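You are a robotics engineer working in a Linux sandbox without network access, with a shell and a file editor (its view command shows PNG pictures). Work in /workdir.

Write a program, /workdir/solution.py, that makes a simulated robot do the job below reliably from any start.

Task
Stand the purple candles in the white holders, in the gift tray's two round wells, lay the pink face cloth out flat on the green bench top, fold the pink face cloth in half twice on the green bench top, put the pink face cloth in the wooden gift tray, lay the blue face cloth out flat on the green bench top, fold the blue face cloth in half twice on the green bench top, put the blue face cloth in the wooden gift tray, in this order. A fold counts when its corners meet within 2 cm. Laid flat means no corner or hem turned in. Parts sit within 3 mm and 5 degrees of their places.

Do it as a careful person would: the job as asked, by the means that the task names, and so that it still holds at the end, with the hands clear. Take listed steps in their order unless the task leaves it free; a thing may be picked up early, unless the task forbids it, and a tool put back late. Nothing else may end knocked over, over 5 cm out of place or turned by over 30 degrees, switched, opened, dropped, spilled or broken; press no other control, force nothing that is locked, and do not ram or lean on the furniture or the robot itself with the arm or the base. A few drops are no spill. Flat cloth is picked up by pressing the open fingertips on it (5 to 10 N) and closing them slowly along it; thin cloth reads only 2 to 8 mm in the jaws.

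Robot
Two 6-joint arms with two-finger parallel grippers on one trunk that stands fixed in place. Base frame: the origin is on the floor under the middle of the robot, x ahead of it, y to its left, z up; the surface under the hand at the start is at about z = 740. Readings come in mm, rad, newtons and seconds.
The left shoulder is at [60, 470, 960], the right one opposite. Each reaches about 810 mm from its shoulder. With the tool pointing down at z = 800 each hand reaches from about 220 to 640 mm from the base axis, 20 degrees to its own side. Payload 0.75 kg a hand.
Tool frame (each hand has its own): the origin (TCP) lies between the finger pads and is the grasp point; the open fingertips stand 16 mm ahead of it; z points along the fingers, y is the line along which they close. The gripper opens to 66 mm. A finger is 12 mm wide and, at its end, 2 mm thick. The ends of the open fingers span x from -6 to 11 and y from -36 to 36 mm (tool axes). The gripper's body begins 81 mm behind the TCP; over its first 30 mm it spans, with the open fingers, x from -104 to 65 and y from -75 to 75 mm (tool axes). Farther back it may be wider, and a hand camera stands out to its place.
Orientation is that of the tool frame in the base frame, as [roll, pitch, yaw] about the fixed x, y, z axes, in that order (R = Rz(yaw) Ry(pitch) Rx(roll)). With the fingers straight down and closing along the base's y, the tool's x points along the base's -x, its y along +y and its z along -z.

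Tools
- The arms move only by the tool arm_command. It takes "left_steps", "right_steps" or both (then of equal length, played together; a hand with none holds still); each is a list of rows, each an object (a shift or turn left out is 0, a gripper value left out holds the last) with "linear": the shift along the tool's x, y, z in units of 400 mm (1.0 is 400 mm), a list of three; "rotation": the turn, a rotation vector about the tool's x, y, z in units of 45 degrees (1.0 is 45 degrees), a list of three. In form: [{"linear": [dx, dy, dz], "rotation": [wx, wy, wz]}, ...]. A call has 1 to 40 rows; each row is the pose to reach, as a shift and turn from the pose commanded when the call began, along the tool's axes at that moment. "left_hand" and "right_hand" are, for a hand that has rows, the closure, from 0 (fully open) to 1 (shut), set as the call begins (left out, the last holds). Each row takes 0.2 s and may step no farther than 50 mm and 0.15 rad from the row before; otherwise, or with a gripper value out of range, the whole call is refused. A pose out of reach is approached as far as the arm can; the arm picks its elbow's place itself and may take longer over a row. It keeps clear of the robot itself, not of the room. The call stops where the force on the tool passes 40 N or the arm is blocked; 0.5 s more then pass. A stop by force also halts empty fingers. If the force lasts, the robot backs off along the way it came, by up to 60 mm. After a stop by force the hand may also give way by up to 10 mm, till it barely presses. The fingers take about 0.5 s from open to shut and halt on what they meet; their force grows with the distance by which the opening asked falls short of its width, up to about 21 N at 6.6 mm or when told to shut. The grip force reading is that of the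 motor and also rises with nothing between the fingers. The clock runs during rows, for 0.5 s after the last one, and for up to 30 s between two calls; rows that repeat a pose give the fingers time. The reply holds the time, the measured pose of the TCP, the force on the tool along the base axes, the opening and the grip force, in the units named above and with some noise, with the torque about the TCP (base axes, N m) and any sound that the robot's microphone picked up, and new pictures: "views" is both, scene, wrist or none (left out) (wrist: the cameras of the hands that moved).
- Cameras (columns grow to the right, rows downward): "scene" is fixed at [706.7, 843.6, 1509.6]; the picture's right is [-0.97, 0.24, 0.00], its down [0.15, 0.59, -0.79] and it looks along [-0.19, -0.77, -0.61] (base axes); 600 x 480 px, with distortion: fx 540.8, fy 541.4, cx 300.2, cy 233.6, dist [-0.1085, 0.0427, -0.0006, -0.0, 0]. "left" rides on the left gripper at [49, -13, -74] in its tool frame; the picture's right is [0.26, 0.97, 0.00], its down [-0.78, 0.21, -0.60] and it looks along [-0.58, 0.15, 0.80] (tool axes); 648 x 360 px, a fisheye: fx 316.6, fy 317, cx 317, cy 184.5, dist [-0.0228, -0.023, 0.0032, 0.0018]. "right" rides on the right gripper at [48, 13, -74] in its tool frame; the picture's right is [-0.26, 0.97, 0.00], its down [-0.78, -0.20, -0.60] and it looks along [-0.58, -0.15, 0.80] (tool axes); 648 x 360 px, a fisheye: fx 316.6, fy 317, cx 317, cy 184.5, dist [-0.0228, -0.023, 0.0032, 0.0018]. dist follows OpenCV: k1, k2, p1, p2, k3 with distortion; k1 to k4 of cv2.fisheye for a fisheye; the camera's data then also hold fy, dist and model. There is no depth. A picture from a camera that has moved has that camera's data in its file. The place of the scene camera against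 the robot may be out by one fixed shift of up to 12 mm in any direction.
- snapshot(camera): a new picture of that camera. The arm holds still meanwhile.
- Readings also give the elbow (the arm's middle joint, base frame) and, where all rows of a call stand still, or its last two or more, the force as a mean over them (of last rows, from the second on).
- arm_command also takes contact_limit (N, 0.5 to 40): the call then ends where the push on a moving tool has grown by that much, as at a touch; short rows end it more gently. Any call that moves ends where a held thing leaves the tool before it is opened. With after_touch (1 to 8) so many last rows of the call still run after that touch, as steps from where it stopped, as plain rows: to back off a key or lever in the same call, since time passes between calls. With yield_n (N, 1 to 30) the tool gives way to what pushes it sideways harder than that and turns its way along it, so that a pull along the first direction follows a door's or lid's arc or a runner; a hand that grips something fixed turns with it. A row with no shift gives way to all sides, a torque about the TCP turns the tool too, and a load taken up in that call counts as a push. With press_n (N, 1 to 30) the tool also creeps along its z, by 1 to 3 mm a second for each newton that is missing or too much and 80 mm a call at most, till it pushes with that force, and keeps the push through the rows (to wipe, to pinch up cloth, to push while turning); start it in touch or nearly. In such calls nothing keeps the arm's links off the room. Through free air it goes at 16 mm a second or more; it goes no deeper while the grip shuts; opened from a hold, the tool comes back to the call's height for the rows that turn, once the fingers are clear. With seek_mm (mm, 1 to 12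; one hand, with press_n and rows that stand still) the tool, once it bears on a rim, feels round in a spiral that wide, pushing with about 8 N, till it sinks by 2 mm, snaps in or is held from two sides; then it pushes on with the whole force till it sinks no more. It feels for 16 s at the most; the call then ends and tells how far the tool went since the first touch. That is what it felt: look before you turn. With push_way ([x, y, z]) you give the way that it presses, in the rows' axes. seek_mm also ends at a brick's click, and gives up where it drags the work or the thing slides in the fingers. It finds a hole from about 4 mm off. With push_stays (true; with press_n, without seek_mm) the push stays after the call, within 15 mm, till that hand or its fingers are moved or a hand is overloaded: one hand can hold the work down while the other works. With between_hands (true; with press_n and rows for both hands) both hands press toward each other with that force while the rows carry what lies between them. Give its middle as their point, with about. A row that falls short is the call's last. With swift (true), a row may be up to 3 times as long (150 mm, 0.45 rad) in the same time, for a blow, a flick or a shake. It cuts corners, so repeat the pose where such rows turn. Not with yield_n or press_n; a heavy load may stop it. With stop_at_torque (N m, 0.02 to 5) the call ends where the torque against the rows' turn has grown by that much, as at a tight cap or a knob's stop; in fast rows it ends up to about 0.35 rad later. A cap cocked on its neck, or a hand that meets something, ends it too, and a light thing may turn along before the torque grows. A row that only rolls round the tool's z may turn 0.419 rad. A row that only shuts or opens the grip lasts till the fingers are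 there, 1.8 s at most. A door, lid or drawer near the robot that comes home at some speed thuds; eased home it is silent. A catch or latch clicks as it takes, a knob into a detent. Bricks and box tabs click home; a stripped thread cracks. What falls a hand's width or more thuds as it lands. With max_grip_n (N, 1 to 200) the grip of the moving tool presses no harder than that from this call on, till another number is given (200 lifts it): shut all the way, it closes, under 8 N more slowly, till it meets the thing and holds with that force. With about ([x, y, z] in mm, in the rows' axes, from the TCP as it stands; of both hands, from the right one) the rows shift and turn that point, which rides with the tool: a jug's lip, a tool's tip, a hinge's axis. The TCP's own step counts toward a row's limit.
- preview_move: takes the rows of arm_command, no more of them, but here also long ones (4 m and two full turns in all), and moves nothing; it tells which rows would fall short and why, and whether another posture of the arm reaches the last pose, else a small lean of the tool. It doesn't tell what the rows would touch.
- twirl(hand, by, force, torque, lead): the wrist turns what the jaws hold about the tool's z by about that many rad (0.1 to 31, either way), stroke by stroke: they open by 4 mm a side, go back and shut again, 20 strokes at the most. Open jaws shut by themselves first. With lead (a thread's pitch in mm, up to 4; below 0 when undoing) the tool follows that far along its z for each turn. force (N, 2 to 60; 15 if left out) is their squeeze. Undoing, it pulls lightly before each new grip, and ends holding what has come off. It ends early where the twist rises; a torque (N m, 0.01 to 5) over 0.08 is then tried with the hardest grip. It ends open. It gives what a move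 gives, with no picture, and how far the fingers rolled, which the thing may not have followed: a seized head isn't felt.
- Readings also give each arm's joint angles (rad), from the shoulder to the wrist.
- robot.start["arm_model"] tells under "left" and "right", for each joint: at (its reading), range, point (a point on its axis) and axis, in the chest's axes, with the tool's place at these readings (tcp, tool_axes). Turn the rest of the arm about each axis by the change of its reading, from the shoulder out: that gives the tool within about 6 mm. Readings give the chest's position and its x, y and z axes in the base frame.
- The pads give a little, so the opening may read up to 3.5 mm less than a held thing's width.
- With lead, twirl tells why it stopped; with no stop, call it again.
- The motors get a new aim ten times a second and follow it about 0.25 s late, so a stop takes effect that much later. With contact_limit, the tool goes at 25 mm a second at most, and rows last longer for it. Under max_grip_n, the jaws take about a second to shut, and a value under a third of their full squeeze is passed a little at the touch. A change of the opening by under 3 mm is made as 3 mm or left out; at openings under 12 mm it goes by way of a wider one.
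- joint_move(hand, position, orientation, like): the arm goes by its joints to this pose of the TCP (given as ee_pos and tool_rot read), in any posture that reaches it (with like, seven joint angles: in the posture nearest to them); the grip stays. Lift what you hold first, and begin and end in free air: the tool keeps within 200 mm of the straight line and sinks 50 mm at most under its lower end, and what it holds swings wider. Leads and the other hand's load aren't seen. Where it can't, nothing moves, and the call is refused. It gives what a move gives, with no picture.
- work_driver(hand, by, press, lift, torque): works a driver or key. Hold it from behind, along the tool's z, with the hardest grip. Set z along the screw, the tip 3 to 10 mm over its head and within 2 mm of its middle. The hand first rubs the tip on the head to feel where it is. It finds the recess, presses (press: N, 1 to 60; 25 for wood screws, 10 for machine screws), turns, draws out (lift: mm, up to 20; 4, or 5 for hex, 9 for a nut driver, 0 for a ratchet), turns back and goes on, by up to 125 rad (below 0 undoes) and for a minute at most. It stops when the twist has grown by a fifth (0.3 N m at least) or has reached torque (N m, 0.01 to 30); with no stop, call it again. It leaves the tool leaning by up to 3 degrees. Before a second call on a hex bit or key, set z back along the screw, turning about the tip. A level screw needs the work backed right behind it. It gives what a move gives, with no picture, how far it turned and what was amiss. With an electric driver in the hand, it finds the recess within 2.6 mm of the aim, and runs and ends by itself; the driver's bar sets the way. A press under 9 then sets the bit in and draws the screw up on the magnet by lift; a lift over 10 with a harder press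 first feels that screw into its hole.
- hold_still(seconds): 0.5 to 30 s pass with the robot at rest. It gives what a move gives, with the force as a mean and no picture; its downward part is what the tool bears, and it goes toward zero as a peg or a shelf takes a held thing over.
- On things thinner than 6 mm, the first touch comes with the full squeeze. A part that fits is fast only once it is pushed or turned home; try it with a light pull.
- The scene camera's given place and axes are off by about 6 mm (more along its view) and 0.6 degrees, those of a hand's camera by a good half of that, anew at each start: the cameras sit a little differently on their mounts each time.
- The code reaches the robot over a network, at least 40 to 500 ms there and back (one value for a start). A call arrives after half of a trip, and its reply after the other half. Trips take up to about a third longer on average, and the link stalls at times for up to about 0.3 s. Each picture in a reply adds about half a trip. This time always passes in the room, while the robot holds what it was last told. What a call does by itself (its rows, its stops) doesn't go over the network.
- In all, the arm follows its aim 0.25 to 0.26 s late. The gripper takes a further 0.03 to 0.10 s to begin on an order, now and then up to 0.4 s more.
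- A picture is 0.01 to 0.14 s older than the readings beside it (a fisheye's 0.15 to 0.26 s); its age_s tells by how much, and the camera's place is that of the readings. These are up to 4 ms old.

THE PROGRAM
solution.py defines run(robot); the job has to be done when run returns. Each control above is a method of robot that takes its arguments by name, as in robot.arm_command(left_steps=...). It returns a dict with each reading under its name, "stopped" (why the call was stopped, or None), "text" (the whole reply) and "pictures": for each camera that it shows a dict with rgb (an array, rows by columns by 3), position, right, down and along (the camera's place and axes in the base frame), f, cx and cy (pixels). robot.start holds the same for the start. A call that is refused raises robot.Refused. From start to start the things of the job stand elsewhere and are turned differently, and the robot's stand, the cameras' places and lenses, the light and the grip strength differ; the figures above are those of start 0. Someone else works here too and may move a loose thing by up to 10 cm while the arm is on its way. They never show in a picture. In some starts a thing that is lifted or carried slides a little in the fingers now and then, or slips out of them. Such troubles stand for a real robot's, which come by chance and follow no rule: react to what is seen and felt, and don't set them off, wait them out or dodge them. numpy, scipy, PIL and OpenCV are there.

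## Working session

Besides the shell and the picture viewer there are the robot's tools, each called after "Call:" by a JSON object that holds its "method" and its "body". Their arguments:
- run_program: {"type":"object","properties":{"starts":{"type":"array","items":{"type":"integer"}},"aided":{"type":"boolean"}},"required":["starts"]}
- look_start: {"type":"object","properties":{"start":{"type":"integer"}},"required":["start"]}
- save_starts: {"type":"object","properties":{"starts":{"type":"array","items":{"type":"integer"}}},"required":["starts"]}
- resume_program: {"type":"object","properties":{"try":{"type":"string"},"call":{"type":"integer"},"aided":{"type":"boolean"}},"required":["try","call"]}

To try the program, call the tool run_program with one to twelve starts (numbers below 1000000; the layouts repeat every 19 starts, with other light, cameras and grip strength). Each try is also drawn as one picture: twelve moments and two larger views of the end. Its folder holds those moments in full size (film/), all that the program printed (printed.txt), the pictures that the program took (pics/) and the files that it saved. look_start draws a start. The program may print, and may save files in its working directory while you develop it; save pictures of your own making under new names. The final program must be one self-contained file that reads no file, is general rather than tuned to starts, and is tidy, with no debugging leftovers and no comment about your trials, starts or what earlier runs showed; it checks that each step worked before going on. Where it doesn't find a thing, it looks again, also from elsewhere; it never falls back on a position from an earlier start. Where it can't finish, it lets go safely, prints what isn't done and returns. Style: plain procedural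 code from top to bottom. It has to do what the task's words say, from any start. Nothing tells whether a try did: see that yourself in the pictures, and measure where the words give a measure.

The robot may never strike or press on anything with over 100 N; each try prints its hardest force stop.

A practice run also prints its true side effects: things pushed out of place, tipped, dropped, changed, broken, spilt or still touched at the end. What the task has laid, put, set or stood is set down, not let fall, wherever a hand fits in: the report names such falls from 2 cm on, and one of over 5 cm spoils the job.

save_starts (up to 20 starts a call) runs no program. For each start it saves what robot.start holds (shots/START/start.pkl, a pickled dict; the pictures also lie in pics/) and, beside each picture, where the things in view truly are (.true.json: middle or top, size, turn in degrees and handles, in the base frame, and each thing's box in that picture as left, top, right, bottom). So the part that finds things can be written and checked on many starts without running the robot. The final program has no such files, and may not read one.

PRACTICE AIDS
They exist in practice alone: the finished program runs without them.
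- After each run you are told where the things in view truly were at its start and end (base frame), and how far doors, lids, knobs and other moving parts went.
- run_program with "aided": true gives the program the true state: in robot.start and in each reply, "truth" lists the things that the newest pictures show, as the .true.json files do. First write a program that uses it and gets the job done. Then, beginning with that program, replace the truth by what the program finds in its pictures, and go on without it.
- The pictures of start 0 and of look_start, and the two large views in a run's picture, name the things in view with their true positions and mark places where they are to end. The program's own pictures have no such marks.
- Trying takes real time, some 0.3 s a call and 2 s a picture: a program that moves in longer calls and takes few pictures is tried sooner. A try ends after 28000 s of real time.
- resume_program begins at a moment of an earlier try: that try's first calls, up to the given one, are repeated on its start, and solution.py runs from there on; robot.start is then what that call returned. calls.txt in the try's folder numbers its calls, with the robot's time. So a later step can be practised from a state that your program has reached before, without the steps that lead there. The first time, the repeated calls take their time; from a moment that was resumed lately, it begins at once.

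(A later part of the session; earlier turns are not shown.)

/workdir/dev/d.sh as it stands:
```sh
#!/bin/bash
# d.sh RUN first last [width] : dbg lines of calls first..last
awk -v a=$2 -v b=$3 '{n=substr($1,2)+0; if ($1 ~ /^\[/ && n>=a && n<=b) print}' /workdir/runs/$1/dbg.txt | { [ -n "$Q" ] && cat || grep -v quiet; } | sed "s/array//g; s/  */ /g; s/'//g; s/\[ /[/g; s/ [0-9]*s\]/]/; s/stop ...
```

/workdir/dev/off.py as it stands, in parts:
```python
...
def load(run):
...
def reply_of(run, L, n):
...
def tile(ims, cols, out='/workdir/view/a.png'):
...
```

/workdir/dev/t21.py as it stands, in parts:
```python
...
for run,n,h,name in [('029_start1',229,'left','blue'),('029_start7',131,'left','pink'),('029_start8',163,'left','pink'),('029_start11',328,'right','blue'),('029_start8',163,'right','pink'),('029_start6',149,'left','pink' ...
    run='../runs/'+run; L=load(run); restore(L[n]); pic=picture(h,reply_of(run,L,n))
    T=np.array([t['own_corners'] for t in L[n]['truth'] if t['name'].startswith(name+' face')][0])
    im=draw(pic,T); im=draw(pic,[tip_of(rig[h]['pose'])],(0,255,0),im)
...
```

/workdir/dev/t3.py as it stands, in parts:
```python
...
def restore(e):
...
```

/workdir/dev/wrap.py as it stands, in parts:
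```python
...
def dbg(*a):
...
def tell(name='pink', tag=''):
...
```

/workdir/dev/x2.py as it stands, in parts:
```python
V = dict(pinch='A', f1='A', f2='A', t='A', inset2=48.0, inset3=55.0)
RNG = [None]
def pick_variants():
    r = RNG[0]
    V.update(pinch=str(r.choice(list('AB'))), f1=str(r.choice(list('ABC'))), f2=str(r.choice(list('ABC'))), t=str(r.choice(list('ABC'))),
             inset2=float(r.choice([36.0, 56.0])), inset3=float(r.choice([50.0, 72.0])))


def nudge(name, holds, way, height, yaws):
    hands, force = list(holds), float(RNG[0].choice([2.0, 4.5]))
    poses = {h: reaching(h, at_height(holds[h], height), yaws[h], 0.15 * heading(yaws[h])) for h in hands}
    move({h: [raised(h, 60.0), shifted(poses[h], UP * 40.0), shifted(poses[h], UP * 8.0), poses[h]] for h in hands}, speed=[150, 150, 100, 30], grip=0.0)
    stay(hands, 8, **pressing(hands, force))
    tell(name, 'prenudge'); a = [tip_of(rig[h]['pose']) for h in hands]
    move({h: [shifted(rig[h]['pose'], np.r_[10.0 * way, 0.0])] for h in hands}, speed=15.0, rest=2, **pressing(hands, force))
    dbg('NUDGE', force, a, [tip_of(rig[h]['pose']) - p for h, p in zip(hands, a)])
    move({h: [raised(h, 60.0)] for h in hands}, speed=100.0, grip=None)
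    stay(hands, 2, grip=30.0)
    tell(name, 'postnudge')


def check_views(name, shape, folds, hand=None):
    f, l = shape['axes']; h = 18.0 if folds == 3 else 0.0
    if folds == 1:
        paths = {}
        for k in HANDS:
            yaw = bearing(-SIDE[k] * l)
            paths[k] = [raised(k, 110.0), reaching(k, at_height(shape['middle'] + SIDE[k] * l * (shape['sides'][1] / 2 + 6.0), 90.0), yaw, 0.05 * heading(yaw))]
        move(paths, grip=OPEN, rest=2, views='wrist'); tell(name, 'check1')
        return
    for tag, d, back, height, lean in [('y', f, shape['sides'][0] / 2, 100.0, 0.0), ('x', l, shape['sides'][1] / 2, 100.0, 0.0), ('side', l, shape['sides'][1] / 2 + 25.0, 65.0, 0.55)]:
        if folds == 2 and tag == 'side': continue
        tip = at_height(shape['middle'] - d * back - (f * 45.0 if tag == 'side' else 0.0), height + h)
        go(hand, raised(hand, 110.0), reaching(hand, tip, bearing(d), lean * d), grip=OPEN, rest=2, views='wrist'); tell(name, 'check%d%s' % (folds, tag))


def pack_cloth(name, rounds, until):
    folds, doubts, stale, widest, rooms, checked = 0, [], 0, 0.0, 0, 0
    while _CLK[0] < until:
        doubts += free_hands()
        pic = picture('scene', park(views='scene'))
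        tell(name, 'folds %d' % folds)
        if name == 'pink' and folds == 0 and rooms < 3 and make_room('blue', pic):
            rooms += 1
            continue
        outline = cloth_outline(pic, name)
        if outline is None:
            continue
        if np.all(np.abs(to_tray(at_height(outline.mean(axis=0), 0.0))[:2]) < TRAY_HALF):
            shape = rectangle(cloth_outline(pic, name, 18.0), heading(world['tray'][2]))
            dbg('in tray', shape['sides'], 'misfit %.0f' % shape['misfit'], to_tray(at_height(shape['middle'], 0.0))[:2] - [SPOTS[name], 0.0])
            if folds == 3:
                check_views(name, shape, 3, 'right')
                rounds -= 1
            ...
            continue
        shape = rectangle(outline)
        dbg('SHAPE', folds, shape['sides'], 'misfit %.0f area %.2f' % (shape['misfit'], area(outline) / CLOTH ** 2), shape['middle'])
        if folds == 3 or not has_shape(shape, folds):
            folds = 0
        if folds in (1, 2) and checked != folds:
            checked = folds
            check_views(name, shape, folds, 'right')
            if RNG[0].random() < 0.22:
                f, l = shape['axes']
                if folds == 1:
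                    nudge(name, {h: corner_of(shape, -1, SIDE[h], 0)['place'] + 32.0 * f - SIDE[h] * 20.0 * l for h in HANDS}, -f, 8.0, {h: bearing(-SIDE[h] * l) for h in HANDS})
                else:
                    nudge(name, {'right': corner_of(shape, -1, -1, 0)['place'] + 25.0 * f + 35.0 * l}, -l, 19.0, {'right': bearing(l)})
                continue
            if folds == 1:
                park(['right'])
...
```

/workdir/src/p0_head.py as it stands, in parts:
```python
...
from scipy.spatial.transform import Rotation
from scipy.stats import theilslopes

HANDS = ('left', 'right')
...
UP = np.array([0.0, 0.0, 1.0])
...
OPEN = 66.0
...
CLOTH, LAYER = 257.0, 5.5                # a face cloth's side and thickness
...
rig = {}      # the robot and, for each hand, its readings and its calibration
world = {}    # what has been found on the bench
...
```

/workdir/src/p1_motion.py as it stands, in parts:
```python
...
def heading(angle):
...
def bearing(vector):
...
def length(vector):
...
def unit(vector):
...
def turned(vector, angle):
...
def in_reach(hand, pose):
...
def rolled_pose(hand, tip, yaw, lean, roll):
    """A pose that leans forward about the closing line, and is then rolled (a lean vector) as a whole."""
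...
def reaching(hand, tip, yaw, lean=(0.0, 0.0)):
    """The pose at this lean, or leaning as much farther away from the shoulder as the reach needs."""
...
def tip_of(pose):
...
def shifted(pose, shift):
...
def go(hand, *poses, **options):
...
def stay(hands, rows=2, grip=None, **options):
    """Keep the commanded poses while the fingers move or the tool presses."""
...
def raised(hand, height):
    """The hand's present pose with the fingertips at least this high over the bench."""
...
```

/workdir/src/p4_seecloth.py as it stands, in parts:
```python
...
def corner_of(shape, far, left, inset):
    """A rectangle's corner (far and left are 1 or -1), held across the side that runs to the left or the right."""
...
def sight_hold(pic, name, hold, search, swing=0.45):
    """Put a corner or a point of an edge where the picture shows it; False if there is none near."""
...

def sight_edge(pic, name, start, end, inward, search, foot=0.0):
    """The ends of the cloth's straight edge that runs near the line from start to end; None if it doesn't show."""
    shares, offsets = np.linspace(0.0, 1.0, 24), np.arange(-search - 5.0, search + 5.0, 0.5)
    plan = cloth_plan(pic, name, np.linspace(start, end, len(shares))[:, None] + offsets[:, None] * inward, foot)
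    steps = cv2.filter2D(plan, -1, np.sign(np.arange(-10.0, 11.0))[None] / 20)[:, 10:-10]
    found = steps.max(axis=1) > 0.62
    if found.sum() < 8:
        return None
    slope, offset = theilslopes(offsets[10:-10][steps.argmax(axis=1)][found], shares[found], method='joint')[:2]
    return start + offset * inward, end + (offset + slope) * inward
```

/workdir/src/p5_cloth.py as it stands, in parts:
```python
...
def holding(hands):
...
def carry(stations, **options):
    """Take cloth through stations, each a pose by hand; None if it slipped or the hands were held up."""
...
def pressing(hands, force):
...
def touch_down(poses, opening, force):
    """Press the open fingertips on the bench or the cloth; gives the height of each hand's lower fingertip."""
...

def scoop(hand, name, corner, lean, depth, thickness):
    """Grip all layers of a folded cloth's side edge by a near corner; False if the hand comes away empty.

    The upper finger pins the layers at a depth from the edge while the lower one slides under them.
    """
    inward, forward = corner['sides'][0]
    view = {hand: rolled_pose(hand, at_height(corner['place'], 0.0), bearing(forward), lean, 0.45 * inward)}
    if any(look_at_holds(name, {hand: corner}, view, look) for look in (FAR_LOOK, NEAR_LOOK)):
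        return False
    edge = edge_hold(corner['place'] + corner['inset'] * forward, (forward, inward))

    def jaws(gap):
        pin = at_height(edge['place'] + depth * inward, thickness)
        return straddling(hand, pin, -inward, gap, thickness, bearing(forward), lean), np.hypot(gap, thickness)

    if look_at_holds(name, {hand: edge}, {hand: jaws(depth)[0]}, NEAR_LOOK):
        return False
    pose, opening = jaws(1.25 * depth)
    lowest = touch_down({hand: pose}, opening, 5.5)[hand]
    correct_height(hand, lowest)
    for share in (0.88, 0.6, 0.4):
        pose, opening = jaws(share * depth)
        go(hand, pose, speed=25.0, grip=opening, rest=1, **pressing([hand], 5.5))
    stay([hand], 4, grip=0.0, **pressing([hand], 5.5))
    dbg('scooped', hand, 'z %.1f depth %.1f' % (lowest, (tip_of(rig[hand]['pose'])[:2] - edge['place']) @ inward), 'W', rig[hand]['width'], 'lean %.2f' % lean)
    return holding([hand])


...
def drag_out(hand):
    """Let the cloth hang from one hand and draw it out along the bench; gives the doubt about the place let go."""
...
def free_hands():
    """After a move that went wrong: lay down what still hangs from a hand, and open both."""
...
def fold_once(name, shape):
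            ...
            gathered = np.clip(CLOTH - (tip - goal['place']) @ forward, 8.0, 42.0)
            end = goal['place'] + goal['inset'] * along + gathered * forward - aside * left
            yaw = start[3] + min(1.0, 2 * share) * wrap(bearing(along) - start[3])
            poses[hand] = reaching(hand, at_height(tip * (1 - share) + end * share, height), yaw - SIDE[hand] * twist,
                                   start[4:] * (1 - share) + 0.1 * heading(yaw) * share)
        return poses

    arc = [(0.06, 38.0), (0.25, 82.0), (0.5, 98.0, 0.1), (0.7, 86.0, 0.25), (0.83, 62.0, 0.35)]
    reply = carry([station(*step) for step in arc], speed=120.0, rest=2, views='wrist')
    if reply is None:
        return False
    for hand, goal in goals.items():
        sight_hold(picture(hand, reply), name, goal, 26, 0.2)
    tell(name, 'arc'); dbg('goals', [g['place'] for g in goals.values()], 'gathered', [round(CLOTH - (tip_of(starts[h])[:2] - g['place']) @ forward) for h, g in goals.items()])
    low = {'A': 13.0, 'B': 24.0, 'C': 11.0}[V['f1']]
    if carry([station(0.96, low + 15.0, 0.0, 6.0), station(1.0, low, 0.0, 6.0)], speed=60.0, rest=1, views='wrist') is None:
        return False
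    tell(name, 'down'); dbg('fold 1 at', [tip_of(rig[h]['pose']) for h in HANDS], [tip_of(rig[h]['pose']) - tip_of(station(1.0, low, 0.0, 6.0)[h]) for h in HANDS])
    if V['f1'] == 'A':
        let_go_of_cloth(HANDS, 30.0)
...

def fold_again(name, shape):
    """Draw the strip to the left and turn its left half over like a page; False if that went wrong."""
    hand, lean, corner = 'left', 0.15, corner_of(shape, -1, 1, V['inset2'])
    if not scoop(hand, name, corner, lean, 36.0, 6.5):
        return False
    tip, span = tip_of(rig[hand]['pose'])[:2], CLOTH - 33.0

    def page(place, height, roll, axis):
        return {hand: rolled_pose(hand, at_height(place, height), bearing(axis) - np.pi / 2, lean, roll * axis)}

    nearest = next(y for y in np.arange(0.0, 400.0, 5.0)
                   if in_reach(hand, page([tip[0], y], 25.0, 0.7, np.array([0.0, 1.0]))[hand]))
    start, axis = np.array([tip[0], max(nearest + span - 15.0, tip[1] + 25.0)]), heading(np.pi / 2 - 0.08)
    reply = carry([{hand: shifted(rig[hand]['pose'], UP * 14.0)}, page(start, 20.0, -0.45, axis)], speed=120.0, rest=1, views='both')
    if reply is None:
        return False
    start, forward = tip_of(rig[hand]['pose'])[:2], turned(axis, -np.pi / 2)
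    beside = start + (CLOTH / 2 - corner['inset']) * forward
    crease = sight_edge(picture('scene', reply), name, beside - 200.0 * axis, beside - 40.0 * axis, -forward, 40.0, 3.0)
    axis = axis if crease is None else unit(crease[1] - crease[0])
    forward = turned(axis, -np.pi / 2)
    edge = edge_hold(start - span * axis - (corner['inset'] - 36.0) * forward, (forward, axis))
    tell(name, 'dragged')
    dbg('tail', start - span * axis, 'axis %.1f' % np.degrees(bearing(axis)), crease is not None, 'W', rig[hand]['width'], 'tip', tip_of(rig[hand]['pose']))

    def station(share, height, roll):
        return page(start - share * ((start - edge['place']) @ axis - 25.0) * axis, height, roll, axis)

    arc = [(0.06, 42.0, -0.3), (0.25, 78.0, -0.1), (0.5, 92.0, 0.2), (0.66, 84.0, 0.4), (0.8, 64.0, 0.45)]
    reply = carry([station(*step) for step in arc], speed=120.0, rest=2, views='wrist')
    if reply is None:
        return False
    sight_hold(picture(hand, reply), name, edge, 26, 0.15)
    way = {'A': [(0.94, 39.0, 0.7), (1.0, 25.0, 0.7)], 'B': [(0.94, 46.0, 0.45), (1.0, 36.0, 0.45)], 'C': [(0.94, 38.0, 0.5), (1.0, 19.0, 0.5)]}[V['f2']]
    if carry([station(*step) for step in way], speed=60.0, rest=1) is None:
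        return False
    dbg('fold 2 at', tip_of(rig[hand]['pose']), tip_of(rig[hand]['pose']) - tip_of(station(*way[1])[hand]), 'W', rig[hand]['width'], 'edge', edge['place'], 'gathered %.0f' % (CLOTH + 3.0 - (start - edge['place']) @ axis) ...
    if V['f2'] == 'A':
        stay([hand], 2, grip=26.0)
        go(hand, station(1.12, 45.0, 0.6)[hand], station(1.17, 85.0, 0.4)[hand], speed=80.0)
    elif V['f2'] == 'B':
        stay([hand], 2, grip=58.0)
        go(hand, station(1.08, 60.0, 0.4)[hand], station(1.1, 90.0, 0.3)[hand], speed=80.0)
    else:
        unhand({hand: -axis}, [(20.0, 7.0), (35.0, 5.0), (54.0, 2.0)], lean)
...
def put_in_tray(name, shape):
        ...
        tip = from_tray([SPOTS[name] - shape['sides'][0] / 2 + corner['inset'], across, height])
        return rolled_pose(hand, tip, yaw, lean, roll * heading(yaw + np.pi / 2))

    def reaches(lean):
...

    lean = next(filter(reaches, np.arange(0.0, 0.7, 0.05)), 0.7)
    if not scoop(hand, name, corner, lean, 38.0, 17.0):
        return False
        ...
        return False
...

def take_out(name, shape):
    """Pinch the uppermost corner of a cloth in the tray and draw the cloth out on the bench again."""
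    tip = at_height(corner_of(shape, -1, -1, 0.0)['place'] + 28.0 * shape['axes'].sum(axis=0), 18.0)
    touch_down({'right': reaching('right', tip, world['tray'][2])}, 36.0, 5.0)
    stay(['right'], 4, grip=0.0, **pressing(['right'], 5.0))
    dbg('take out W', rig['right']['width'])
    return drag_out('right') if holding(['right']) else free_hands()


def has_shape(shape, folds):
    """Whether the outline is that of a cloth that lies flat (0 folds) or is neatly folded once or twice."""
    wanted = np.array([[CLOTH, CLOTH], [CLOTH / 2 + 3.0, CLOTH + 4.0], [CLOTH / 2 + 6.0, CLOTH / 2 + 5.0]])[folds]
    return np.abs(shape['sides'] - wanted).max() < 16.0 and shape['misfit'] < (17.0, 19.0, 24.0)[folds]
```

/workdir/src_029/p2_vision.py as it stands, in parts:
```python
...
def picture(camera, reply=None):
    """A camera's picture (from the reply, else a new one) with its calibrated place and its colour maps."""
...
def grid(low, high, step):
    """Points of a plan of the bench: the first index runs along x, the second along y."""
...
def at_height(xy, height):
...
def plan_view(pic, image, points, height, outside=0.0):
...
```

```bash
cd /workdir; dev/d.sh 030_start1 0 70 190
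```

```text
[3] TRUTH folds 0 pink 287,-163,11 542,-157,4 542,99,3 289,92,3 sides [255, 256, 253, 255] spread 365 open 1.00 top 11
[3] SHAPE 0 [260.9 257. ] misfit 10 area 1.00 [416.7 -32.5]
[3] VARIANTS {pinch: B, f1: C, f2: C, t: C, inset2: 48.0, inset3: 55.0}
[8] pinched left [533.9 87.3 755.8 -1.5 -0.1 -0.4] z -3.3 [3.5 -6.1 -1.3] B W 3.80
[8] pinched right [538.8 -142.3 756.2 1.6 -0.1 0.2] z 3.2 [0.4 0.3 5. ] B W 8.60
[8] TRUTH pinched pink 301,-161,9 534,-154,5 542,89,3 309,97,3 sides [233, 243, 233, 258] spread 347 open 0.97 top 16
[9] TRUTH taut pink 322,-162,8 554,-154,9 558,94,4 325,96,3 sides [232, 248, 233, 258] spread 348 open 0.97 top 19
[9] taut tips [([552. , 82. , 739.9]), ([556.4, -141.4, 745.8])] insets [17, 17]
[10] TRUTH arc pink 322,-162,8 383,-159,65 379,90,65 325,96,3 sides [61, 249, 54, 258] spread 261 open 0.52 top 75
[10] goals [([324.5, 96. ]), ([324., -163.])] gathered [30, 24]
[11] TRUTH down pink 317,-159,8 349,-165,22 357,84,17 332,99,3 sides [33, 249, 29, 258] spread 264 open 0.50 top 33
[11] fold 1 at [([356.4, 74.8, 752.5]), ([350.1, -153. , 753.3])] [([1.5, 1.2, 1.5]), ([2.1, -1.6, 2.3])]
[12] pins [([360. , 74.8, 747.1]), ([353.6, -152.8, 745.3])]
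[17] TRUTH folds 1 pink 320,-158,7 324,-165,16 328,88,19 325,98,3 sides [8, 253, 10, 256] spread 263 open 0.51 top 23
[17] SHAPE 1 [128. 273.2] misfit 11 area 0.52 [383.7 -39.7]
[18] TRUTH check1 pink 320,-158,7 324,-165,16 328,88,19 325,98,3 sides [8, 253, 10, 256] spread 263 open 0.51 top 23
[20] TRUTH prenudge pink 320,-158,5 326,-165,16 331,88,20 326,98,3 sides [9, 253, 11, 256] spread 263 open 0.51 top 22
[21] NUDGE 2.00 [([352.6, 78.6, 743.5]), ([351.5, -156.2, 744.5])] [([-1.7, -0.5, -0.6]), ([-3.6, 0.5, -0.1])]
[23] TRUTH postnudge pink 314,-156,7 319,-163,17 324,87,19 321,98,3 sides [9, 250, 11, 254] spread 261 open 0.51 top 22
[24] TRUTH folds 1 pink 314,-156,7 319,-163,17 324,87,19 321,98,3 sides [9, 250, 11, 254] spread 261 open 0.51 top 22
[24] SHAPE 1 [128.8 272.5] misfit 11 area 0.52 [379.7 -39.2]
[33] scooped left z -1.2 depth 33.6 W 7.80 lean 0.15
[34] TRUTH dragged pink 291,92,7 295,86,17 328,327,34 339,336,6 sides [7, 243, 14, 249] spread 253 open 0.50 top 34
[34] tail [323.1 83.3] axis 81.3 True W 7.50 tip [357. 304.7 752.4]
[36] fold 2 at [328.6 104. 759.1] [2.5 0.9 0.1] W 7.70 edge [311.3 80.1] gathered 31
[37] pins [([329.1, 108.6, 759.4])]
[42] TRUTH folds 2 pink 294,53,3 300,47,12 283,59,11 285,70,26 sides [8, 21, 11, 19] spread 27 open 0.28 top 39
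[42] SHAPE 2 [148.3 147.3] misfit 17 area 0.31 [345.7 109.3]
[43] TRUTH check2y pink 294,53,3 300,47,12 283,59,11 285,70,26 sides [8, 21, 11, 19] spread 27 open 0.28 top 39
[44] TRUTH check2x pink 294,53,3 300,47,12 283,59,11 285,70,26 sides [8, 21, 11, 19] spread 27 open 0.28 top 39
[46] TRUTH prenudge pink 295,54,2 299,49,9 284,61,2 286,70,4 sides [6, 19, 9, 18] spread 24 open 0.28 top 40
[47] NUDGE 4.50 [([296. , 68.7, 747.8])] [([0.8, -3.8, -0.7])]
[49] TRUTH postnudge pink 299,44,3 304,38,12 285,49,9 284,58,22 sides [8, 22, 9, 21] spread 28 open 0.28 top 40
[50] TRUTH folds 2 pink 299,44,3 304,38,12 285,49,9 284,58,22 sides [8, 22, 9, 21] spread 28 open 0.28 top 40
[50] SHAPE 2 [149.5 147.2] misfit 17 area 0.31 [344.1 104.3]
[50] tray [110] [497.2 -288.2 -0. ] -0.64 0.39
[59] scooped right z 2.6 depth 27.0 W 11.50 lean 0.00
[59] can take [True, True, True, True, True]
[60] over tray W 10.90
[60] TRUTH over pink 524,-262,148 527,-264,153 502,-257,173 504,-244,180 sides [4, 26, 13, 27] spread 30 open 0.13 top 181
[62] pins [([587.7, -303.7, 767.7])]
[67] TRUTH folds 3 pink 560,-338,15 557,-354,26 539,-345,29 534,-334,39 sides [16, 20, 12, 26] spread 30 open 0.26 top 46
[67] in tray [142.5 142.6] misfit 20 [-1.4 -15.3]
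[68] TRUTH check3y pink 560,-338,15 557,-354,26 539,-345,29 534,-334,39 sides [16, 20, 12, 26] spread 30 open 0.26 top 46
[69] TRUTH check3x pink 560,-338,15 557,-354,26 539,-345,29 534,-334,39 sides [16, 20, 12, 26] spread 30 open 0.26 top 46
[70] TRUTH check3side pink 560,-338,15 557,-354,26 539,-345,29 534,-334,39 sides [16, 20, 12, 26] spread 30 open 0.26 top 46
```

```bash
cd /workdir/dev && cat > t22.py <<'E'
from t3 import *
ims=[]
for a in sys.argv[1:]:
    run,n,name=a.split(':'); n=int(n); run='../runs/'+run; L=load(run); restore(L[n]); pic=picture('scene',reply_of(run,L,n))
    t=[t for t in L[n]['truth'] if t['name'].startswith(name+' face')][0]; tip=tip_of(rig['left']['pose'])
    low=tip[:2]-[110,290]; P=grid(low,low+[240,380],0.75); im=plan_view(pic,pic['rgb'][:,:,::-1].astype(np.float32),P,3.0).astype(np.uint8)
    f=lambda p:(int((p[1]-low[1])/.75),int((p[0]-low[0])/.75))
    for p in t['own_corners']: cv2.circle(im,f(p),4,(0,0,255),1)
    for p in t['corners']: cv2.circle(im,f(p),4,(255,255,255),1)
    cv2.circle(im,f(tip),4,(0,255,255),1); ax=heading(np.pi/2-0.08); fw=turned(ax,-np.pi/2); b=tip[:2]+80*fw
    e=sight_edge(pic,name,b-200*ax,b-40*ax,-fw,40,3.0)
    if e: cv2.line(im,f(e[0]),f(e[1]),(0,255,255),1)
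    ims.append(im)
tile(ims,3)
E
python3 t22.py 030_start1:34:pink 029_start0:175:pink 029_start1:132:pink 029_start6:163:pink 029_start7:145:pink 029_start11:180:pink
```

```text
(no output)
```

View /workdir/view/a.png

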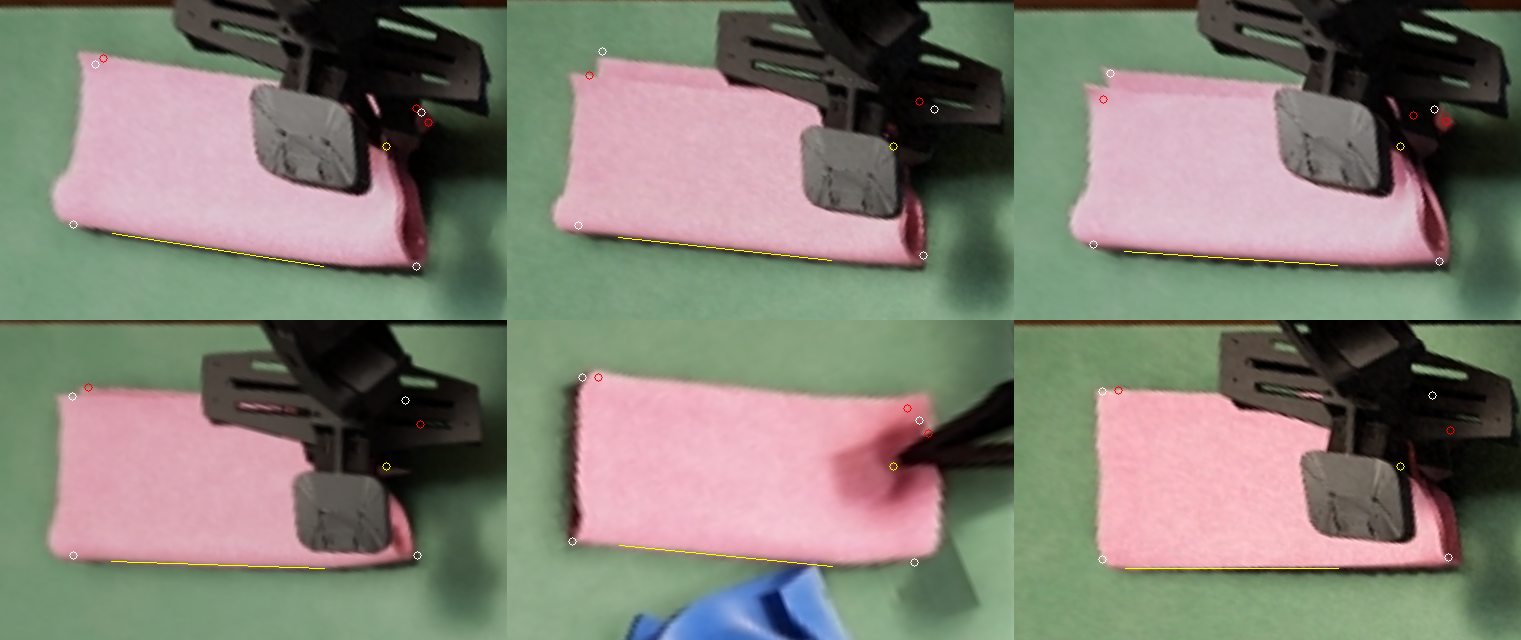

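```bash
cd /workdir && python3 dev/show.py 030_start1 3 520 10l 10r 11l 18l 18r 35l 43r 44r 61r 68r 69r 70r; python3 dev/lg.py 030_start1 35 41 l;  python3 dev/lg.py 030_start1 53 66 r; dev/d.sh 030_start1 67 150 150 | grep -v "TRUTH check\|pinched left\|pinched right"
```

```text
35  l 333,140,73 W7.4 | 291,92,6 295,86,16 287,137,70 304,170,67
36  l 329,97,32 W7.7 | 293,86,3 297,81,17 283,91,27 301,127,28
37 P3.5 l 329,96,30 W7.8 | 293,86,3 298,83,19 283,90,24 301,126,27
38 P3.5 l 331,94,28 W19.5 | 295,76,3 302,73,19 286,80,22 298,115,32
39 P3.5 l 330,89,26 W35.0 | 295,60,5 302,56,18 286,68,21 296,79,35
40 P3.5 l 325,82,26 W54.6 | 293,55,4 299,47,10 282,62,13 297,74,32
41  l 322,80,86 W54.1 | 294,53,3 300,47,12 283,59,11 285,70,26
53  r 374,29,62 W30.1 | 299,44,3 304,38,12 285,49,9 284,58,22
54  r 346,55,32 W50.6 | 299,44,3 305,39,12 286,50,10 286,58,24
55 P5.5 r 346,55,32 W50.6 | =
56 P5.5 r 357,61,33 W37.9 | 311,45,3 317,42,9 297,49,9 296,57,22
57 P5.5 r 362,60,33 W28.3 | 315,46,3 320,44,7 299,46,16 297,56,27
58 P5.5 r 363,59,32 W21.4 | 312,50,3 315,47,6 291,49,19 289,59,28
59 P5.5 r 357,61,28 W11.5 | 309,53,3 313,50,6 285,51,21 286,62,31
60  r 565,-257,179 W10.9 | 524,-262,148 527,-264,153 502,-257,173 504,-244,180
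61  r 588,-321,43 W10.9 | 553,-325,19 551,-327,24 523,-322,35 524,-309,45
62 P3.5 r 589,-321,44 W10.9 | 553,-325,19 552,-327,24 523,-322,35 524,-309,45
63 P3.5 r 587,-321,39 W26.2 | 553,-324,20 546,-332,30 525,-322,30 525,-312,40
64 P3.5 r 587,-325,40 W36.6 | 558,-330,19 550,-339,35 531,-329,31 531,-318,41
65 P3.5 r 590,-335,49 W48.5 | 561,-337,17 558,-352,32 539,-342,34 537,-330,45
66  r 588,-336,89 W48.5 | 560,-338,15 557,-354,26 539,-345,29 534,-334,39
[67] TRUTH folds 3 pink 560,-338,15 557,-354,26 539,-345,29 534,-334,39 sides [16, 20, 12, 26] spread 30 open 0.26 top 46
[67] in tray [142.5 142.6] misfit 20 [-1.4 -15.3]
[73] take out W 0.00
[76] TRUTH folds 0 pink 561,-332,8 556,-349,9 539,-342,11 531,-334,29 sides [18, 18, 11, 30] spread 30 open 0.26 top 43
[76] in tray [144.9 136.8] misfit 20 [0.4 -12. ]
[79] take out W 0.00
[82] TRUTH folds 0 pink 559,-329,8 552,-345,8 535,-338,8 525,-329,24 sides [17, 18, 13, 34] spread 34 open 0.27 top 42
[82] in tray [143.9 139.7] misfit 29 [0.8 -13.3]
[85] take out W 2.20
[86] STOPPED row 3 (right hand): the held thing left the tool; the commanded pose is now the measured one
[86] CARRY FAILED False [0.0]
[89] TRUTH folds 0 pink 559,-338,8 551,-357,8 533,-350,8 523,-340,23 sides [21, 19, 14, 36] spread 36 open 0.27 top 41
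[89] in tray [143.9 149.4] misfit 29 [-0.6 -19.1]
[92] take out W 2.20
[93] STOPPED row 3 (right hand): the held thing left the tool; the commanded pose is now the measured one
[93] CARRY FAILED False [0.0]
[96] TRUTH folds 0 pink 561,-347,8 553,-367,8 534,-363,8 522,-349,20 sides [22, 19, 18, 39] spread 39 open 0.28 top 40
[96] in tray [144.4 155.6] misfit 32 [-1.2 -23.9]
[99] take out W 0.00
[102] TRUTH folds 0 pink 561,-345,8 554,-365,8 534,-361,8 523,-348,21 sides [21, 20, 17, 38] spread 38 open 0.28 top 40
[102] in tray [144.6 154.2] misfit 28 [-0.8 -20.3]
[105] take out W 0.00
[108] TRUTH folds 0 pink 562,-345,8 555,-364,8 535,-360,8 524,-347,21 sides [20, 20, 17, 38] spread 38 open 0.28 top 40
[108] in tray [145.4 153.5] misfit 27 [-0.1 -19.6]
[111] take out W 0.00
[114] TRUTH folds 0 pink 563,-340,8 557,-360,8 537,-356,8 525,-343,21 sides [21, 20, 18, 38] spread 38 open 0.28 top 40
[114] in tray [146.1 151.9] misfit 26 [1.2 -13.8]
[117] take out W 0.00
[120] TRUTH folds 0 pink 558,-334,8 554,-352,9 536,-345,8 521,-325,20 sides [18, 19, 25, 38] spread 42 open 0.29 top 40
[120] in tray [148.7 145.1] misfit 35 [0.7 -10.7]
[123] take out W 2.70
[128] TRUTH folds 0 pink 432,-116,3 386,67,3 360,103,3 385,33,11 sides [189, 44, 74, 156] spread 230 open 0.42 top 61
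[128] SHAPE 0 [139.3 240.5] misfit 65 area 0.43 [414. -18.9]
[128] PLAN 1.11 {left: (([309.4, 63.9]), 17.0), right: (([411.6, -160.6]), 17.0)}
[139] TRUTH folds 0 pink 277,-178,3 255,36,5 448,145,3 523,-103,9 sides [215, 222, 259, 257] spread 365 open 0.87 top 27
[139] SHAPE 0 [246.6 257.4] misfit 55 area 0.86 [367.2 -16.5]
[139] PLAN 1.48 {left: (([448. , 146.1]), 17.0), right: (([520.8, -107.5]), 17.0)}
```

View /workdir/view/a.png

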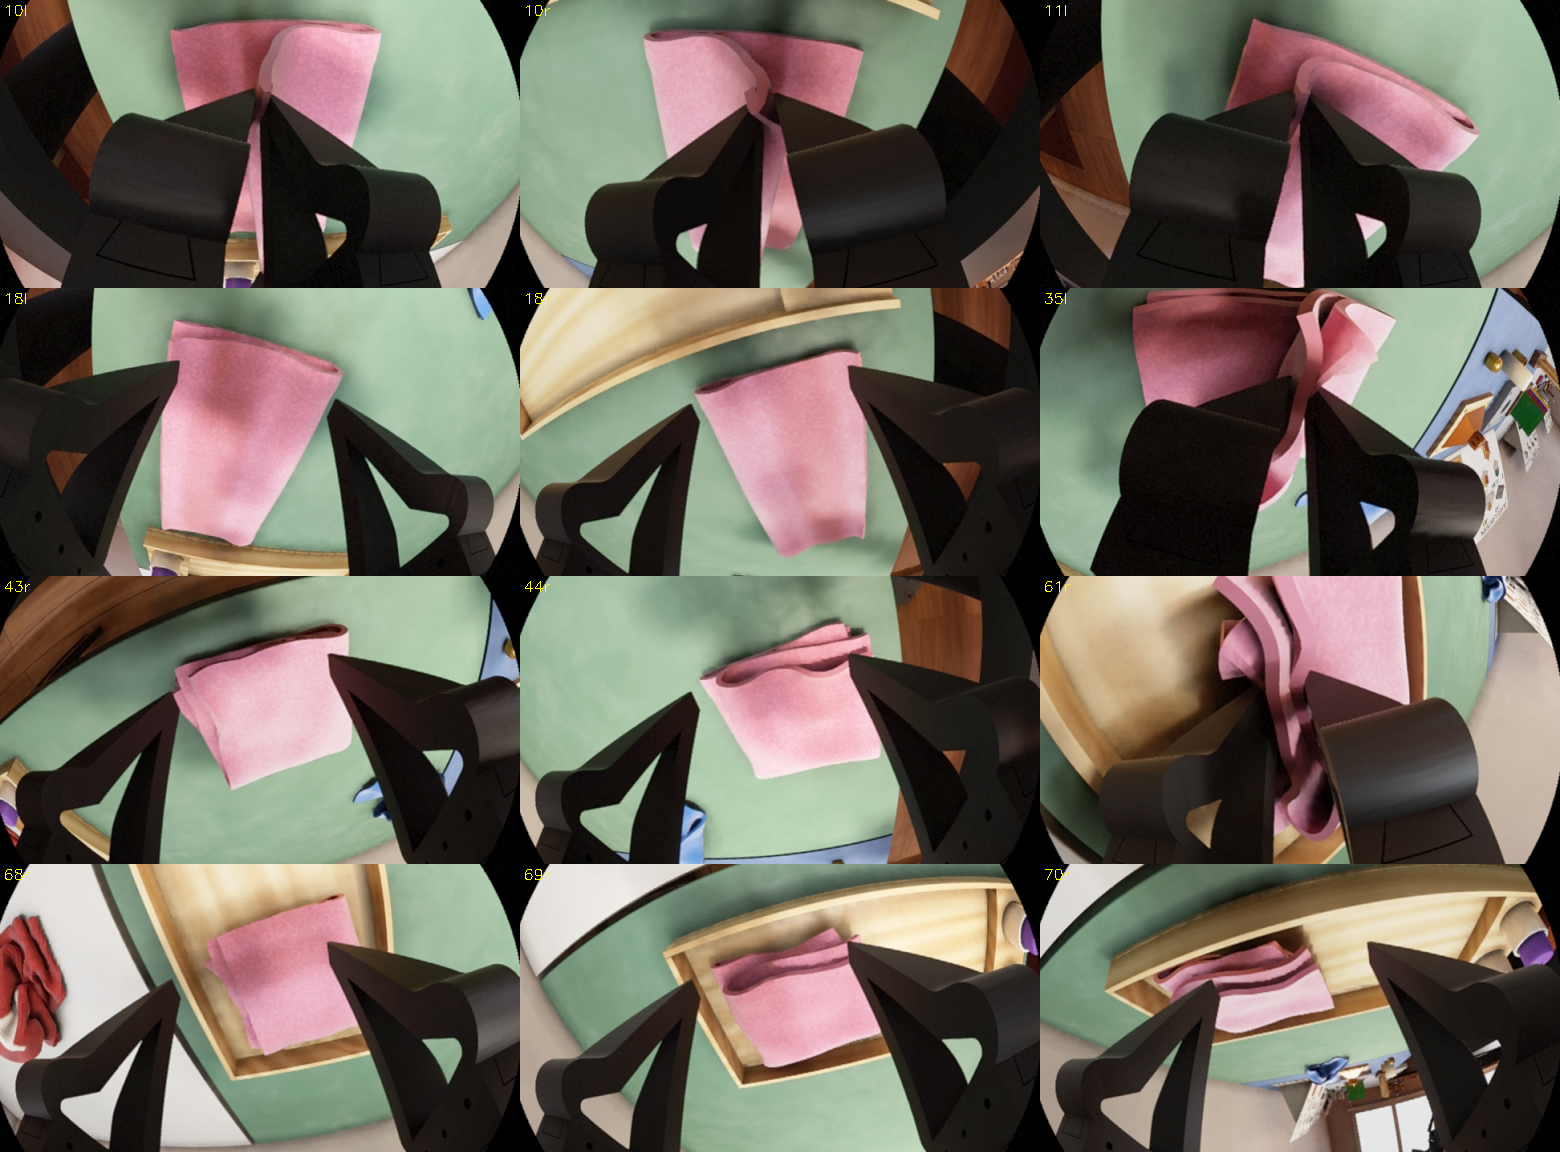

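```bash
cd /workdir && cat > dev/sc.py <<'E'
"""sc.py RUNPREFIX: hand drift and layer shifts in scoops"""
import sys, glob, re, json, numpy as np
f=lambda v:','.join('%d'%round(x) for x in v)
for run in sorted(glob.glob(f'/workdir/runs/{sys.argv[1]}*')):
    D=open(run+'/dbg.txt').read().split('\n'); L=[json.loads(l) for l in open(run+'/log.jsonl')]
    for k,l in enumerate(D):
        if 'scooped' not in l: continue
        n=int(l[1:].split()[0]); h=l.split()[3]; name=[x for x in D[:k] if 'TRUTH folds' in x][-1].split()[5]
        m=n
        while 'press_n' in L[m]['kw']: m-=1
        T=lambda j:np.array([t for t in L[j]['truth'] if t['name'].startswith(name+' face')][0]['own_corners'])
        p=lambda j:np.array(L[j][h+'_ee_pos']); c=T(m-1); near=np.flatnonzero(np.hypot(*(c[:,:2]-p(m)[:2]).T)<110); near=near[np.argsort(c[near,2])]
        print(run[-7:],n,h[0],'hand',' '.join(f(p(j)-p(m)) for j in range(m+1,n+1)),'W',L[n][h+'_width'],'| corners moved',' '.join(f(v) for v in (T(n)-c)[near]))
E
python3 dev/sc.py 029 | sort -k3,3; ls dev runs | tr '\n' ' ' | cut -c1-1500
```

```text
_start0 174 l hand 0,0,0 8,-8,1 7,-8,0 5,-13,-1 6,-15,-3 W 7.5 | corners moved 23,0,-3 9,-1,4
_start0 304 l hand 0,0,0 4,-8,0 6,-14,1 5,-12,-1 5,-13,-2 W 7.2 | corners moved 13,7,4 19,4,-3
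_start1 131 l hand 0,0,0 7,-10,2 5,-10,-1 2,-12,-2 2,-14,-3 W 8.0 | corners moved 26,-3,0 14,-3,9
_start1 242 l hand 0,0,0 0,-3,0 2,-12,-1 -1,-12,-2 0,-11,-4 W 6.7 | corners moved 20,-5,3 11,-1,13
_start6 162 l hand 0,0,0 4,-6,0 5,-7,0 4,-10,0 7,-13,-1 W 8.1 | corners moved 20,6,0 9,7,1
_start6 255 l hand 0,0,0 4,-10,1 4,-10,0 4,-11,-2 2,-15,-2 W 5.6 | corners moved 13,-13,11 14,1,9
_start7 144 l hand 0,0,0 5,-7,2 5,-8,-1 4,-11,0 8,-13,-1 W 8.3 | corners moved 28,-2,-5 16,5,5
_start7 239 l hand 0,0,0 5,-13,0 5,-15,0 6,-15,-2 7,-16,-2 W 7.2 | corners moved 22,-11,0 14,-7,6
_start8 176 l hand 0,0,0 4,-4,0 3,-14,0 2,-9,-3 2,-10,-5 W 7.0 | corners moved 15,-4,-2 1,-5,2
start11 179 l hand 0,0,0 7,-8,0 7,-10,-2 6,-13,-3 6,-13,-5 W 7.8 | corners moved 27,-2,-2 14,8,3
start11 341 l hand 0,-1,0 7,-8,-1 5,-11,-2 3,-15,-3 3,-15,-4 W 8.5 | corners moved 21,-5,0 7,-5,-2
_start0 189 r hand 0,0,-1 14,3,-2 12,8,-4 10,10,-2 9,11,-5 W 9.0 | corners moved 21,-11,0 23,-2,-3 19,15,0 19,0,17
_start0 319 r hand 0,0,-2 6,7,-3 11,8,-5 10,11,-3 11,10,-6 W 10.8 | corners moved 30,-14,-4 33,-2,-6 21,-8,9 21,-6,9
_start1 146 r hand 0,0,0 11,4,1 17,5,0 20,4,0 19,3,-4 W 11.0 | corners moved 14,-2,-3 2,-2,4 11,4,-13 6,-4,6
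_start1 257 r hand 0,0,0 10,4,0 16,4,0 20,4,0 10,9,-4 W 9.4 | corners moved 5,6,-2 1,6,-3 -6,7,6 -4,7,7
_start6 177 r hand 0,0,0 4,4,2 6,10,-2 9,12,-3 11,13,-7 W 10.4 | corners moved 25,-4,-1 28,3,-4 21,3,7 20,15,19
_start6 270 r hand 0,0,-2 11,1,-3 11,4,-4 11,7,-6 11,7,-9 W 10.9 | corners moved 30,-7,-3 28,-3,-2 19,2,14 19,2,11
_start7 159 r hand 0,-1,-4 9,4,-5 12,5,-7 10,8,-9 11,9,-11 W 8.6 | corners moved 33,-11,0 25,-12,5 36,-13,-5 30,-6,13
_start7 254 r hand 0,1,0 14,5,0 12,7,-2 10,10,-4 10,10,-7 W 9.4 | corners moved 34,-9,-6 26,12,-3 23,-4,7 24,-5,3
start11 194 r hand 0,0,0 10,5,1 18,4,0 23,3,-2 15,7,-5 W 8.9 | corners moved 13,2,0 14,5,-6 4,4,0 8,9,8
dev: c0.py c1.py crop.py d.sh e1.py e2.py e3.py e4.py f2.py fit_tray.py fit_views.py fs.py fs2.py fs3.py geo.py lg.py lib0.py off.py p5_midlift.bak pv.py sc.py show.py sm.py states.pkl t1.py t10.py t11.py t12.py t13.py t14.py t15.py t16.py t17.py t18.py t19.py t2.py t20.py t21.py t22.py t3.py t4.py t5.py t6.py t7.py t8.py t9.py views.pkl wrap.py x.py x2.py x3.py x_mid.py  runs: 002_start0 003_start0 003_start1 003_start6 003_start7 004_start0 004_start1 004_start4 004_start7 005_start0 005_start1 005_start10 005_start12 005_start4 005_start9 006_start0 006_start1 006_start10 006_start13 006_start2 006_start3 007_start2 007_start22 008_start0 009_start0 010_start0 011_start1 011_start10 011_start13 011_start2 011_start3 011_start5 012_start2 013_start2 014_start2 015_start2 016_start2 017_start2 018_start2 019_start2 020_start2 021_start2 022_start2 023_start2 024_start2 025_start2 026_start2 027_start2 028_start2 029_start0 029_start1 029_start11 029_start12 029_start14 029_start15 029_start4 029_start5 029_start6 029_start7 029_start8 029_start9 030_start1 
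```

```bash
cd /workdir && python3 - <<'E'
def sub(path, a, b):
    s=open(path).read(); assert s.count(a)==1, (path,a,s.count(a)); open(path,'w').write(s.replace(a,b))
def cut(path,a,b,new=''):
    s=open(path).read(); i=s.index(a); j=s.index(b,i); open(path,'w').write(s[:i]+new+s[j:])
p='src/p5_cloth.py'
cut(p,'def fold_again','    reply = carry([station(*step) for step in arc], speed=120.0, rest=2, views=\'wrist\')\n    if reply is None:\n        return False\n    sight_hold(picture(hand, reply), name, edge', '''def fold_again(name, shape):
    """Draw the strip to the left and turn its left half over like a page; False if that went wrong."""
    hand, lean, held = 'left', 0.15, corner_of(shape, -1, 1, V['inset2'])
    if not scoop(hand, name, held, lean, 36.0, 6.5, V['s2']):
        return False
    tip, span, inset = tip_of(rig[hand]['pose'])[:2], CLOTH - 33.0, held['inset']

    def page(place, height, roll, axis, twist=0.0):
        yaw = bearing(axis) - np.pi / 2 - twist
        return {hand: rolled_pose(hand, at_height(place, height), yaw, lean - 0.5 * twist, roll * axis)}

    nearest = next(y for y in np.arange(0.0, 400.0, 5.0)
                   if in_reach(hand, page([tip[0], y], 25.0, 0.7 if V['f2'] == 'A' else 0.5, np.array([0.0, 1.0]))[hand]))
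    start, axis = np.array([tip[0], max(nearest + span - 15.0, tip[1] + 25.0)]), heading(np.pi / 2 - 0.07)
    reply = carry([{hand: shifted(rig[hand]['pose'], UP * 14.0)}, page(start, 20.0, -0.45, axis)], speed=120.0, rest=1, views='scene')
    if reply is None:
        return False
    start, forward = tip_of(rig[hand]['pose'])[:2], turned(axis, -np.pi / 2)
    corner = {'place': start - span * axis - inset * forward, 'sides': [(forward, axis), (axis, forward)], 'inset': inset}
    seen = sight_hold(picture('scene', reply), name, corner, 35, 0.2)
    tell(name, 'dragged')
    dbg('tail', corner['place'], seen, 'W', rig[hand]['width'], 'tip', tip_of(rig[hand]['pose']))

    def station(share, height, roll, twist=0.0):
        line = start - corner['place']
        axis = turned(unit(line), np.arcsin(inset / length(line)))
        end = corner['place'] + inset * turned(axis, -np.pi / 2) + 25.0 * axis
        return page(start + share * (end - start), height, roll, axis, twist)

    arc = [(0.06, 42.0, -0.3), (0.25, 78.0, -0.1), (0.5, 92.0, 0.2, 0.1), (0.66, 84.0, 0.35, 0.2), (0.8, 66.0, 0.4, 0.3)]
''')
sub(p,"    sight_hold(picture(hand, reply), name, edge, 26, 0.15)\n","    seen = sight_hold(picture(hand, reply), name, corner, 22, 0.2)\n")
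sub(p,"'edge', edge['place'], 'gathered %.0f' % (CLOTH + 3.0 - (start - edge['place']) @ axis))","'edge', corner['place'], seen)")
sub(p,"def scoop(hand, name, corner, lean, depth, thickness):","def scoop(hand, name, corner, lean, depth, thickness, kind):")
sub(p,"    for share in (0.88, 0.6, 0.4):","    for share in (0.88, 0.6, 0.4) if kind == 'A' else ():")
cut(p,'def take_out','def has_shape','''def take_out(name, shape):
    """Pinch the uppermost corner of a cloth in the tray and draw the cloth out on the bench again."""
    kind = int(RNG[0].integers(3))
    tip = at_height(corner_of(shape, -1, -1, 0.0)['place'] + np.array([(30.0, 42.0), (20.0, 30.0), (60.0, 60.0)][kind]) @ shape['axes'], 18.0)
    touch_down({'right': reaching('right', tip, world['tray'][2] + (np.pi / 2 if kind == 1 else 0.0))}, 62.0, 7.0)
    stay(['right'], 7, grip=0.0, max_grip_n=7.0, **pressing(['right'], 7.0))
    stay(['right'], 2, grip=0.0, max_grip_n=200.0)
    dbg('take out', kind, 'W', rig['right']['width'])
    return drag_out('right') if holding(['right']) else free_hands()


''')
sub(p,"scoop(hand, name, corner, lean, 38.0, 17.0)","scoop(hand, name, corner, lean, 38.0, 17.0, V['s3'])")
cut('src/p4_seecloth.py','def sight_edge','    return start + offset * inward, end + (offset + slope) * inward\n')
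sub('src/p4_seecloth.py','    return start + offset * inward, end + (offset + slope) * inward\n\n\n','')
sub('src/p0_head.py','from scipy.stats import theilslopes\n','')
p='dev/x2.py'
cut(p,'def nudge','def check_views')
cut(p,'            if RNG[0].random() < 0.22','            if folds == 1:\n                park')
sub(p,"f2=str(r.choice(list('ABC'))), t=str(r.choice(list('ABC'))),","f2=str(r.choice(list('AB'))), t=str(r.choice(list('AB'))), s2=str(r.choice(list('AB'))), s3=str(r.choice(list('AB'))),")
sub(p,"inset3=float(r.choice([50.0, 72.0]))","inset3=float(r.choice([48.0, 90.0]))")
cut(p,"    for tag, d, back","def pack_cloth","""    for tag, d, back, height, lean in [('y', f, shape['sides'][0] / 2 - 10.0, 100.0, 0.0), ('d', unit(f + l), 88.0, 55.0, 0.2), ('x', l, shape['sides'][1] / 2 - 10.0, 100.0, 0.0)]:
        tip = at_height(shape['middle'] - d * back, height + h)
        go(hand, raised(hand, 75.0), reaching(hand, tip, bearing(d), lean * d), grip=OPEN, rest=2, views='wrist'); tell(name, 'check%d%s' % (folds, tag))


""")
sub(p,"paths[k] = [raised(k, 110.0),","paths[k] = [raised(k, 110.0),") if 0 else None
sub(p,"""def pack_cloth(name, rounds, until):
""","""def pack_cloth(name, rounds, until):
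    for _ in range(4):
        try:
            return pack_cloth_(name, rounds, until)
        except Exception:
            dbg('EXC', _tb.format_exc())


def pack_cloth_(name, rounds, until):
""")
E
./build.sh dev/x2.py; sed -n '/^def fold_again/,/^def put_in_tray/p' src/p5_cloth.py | tail -26; tail -5 src/p4_seecloth.py
```

```text
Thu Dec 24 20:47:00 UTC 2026
        line = start - corner['place']
        axis = turned(unit(line), np.arcsin(inset / length(line)))
        end = corner['place'] + inset * turned(axis, -np.pi / 2) + 25.0 * axis
        return page(start + share * (end - start), height, roll, axis, twist)

    arc = [(0.06, 42.0, -0.3), (0.25, 78.0, -0.1), (0.5, 92.0, 0.2, 0.1), (0.66, 84.0, 0.35, 0.2), (0.8, 66.0, 0.4, 0.3)]
    reply = carry([station(*step) for step in arc], speed=120.0, rest=2, views='wrist')
    if reply is None:
        return False
    seen = sight_hold(picture(hand, reply), name, corner, 22, 0.2)
    way = {'A': [(0.94, 39.0, 0.7), (1.0, 25.0, 0.7)], 'B': [(0.94, 46.0, 0.45), (1.0, 36.0, 0.45)], 'C': [(0.94, 38.0, 0.5), (1.0, 19.0, 0.5)]}[V['f2']]
    if carry([station(*step) for step in way], speed=60.0, rest=1) is None:
        return False
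    dbg('fold 2 at', tip_of(rig[hand]['pose']), tip_of(rig[hand]['pose']) - tip_of(station(*way[1])[hand]), 'W', rig[hand]['width'], 'edge', corner['place'], seen)
    if V['f2'] == 'A':
        stay([hand], 2, grip=26.0)
        go(hand, station(1.12, 45.0, 0.6)[hand], station(1.17, 85.0, 0.4)[hand], speed=80.0)
    elif V['f2'] == 'B':
        stay([hand], 2, grip=58.0)
        go(hand, station(1.08, 60.0, 0.4)[hand], station(1.1, 90.0, 0.3)[hand], speed=80.0)
    else:
        unhand({hand: -axis}, [(20.0, 7.0), (35.0, 5.0), (54.0, 2.0)], lean)
    return True


def put_in_tray(name, shape):
        return False
    hold['place'] = hold['place'] + offsets.reshape(-1, 2)[best]
    return True
```

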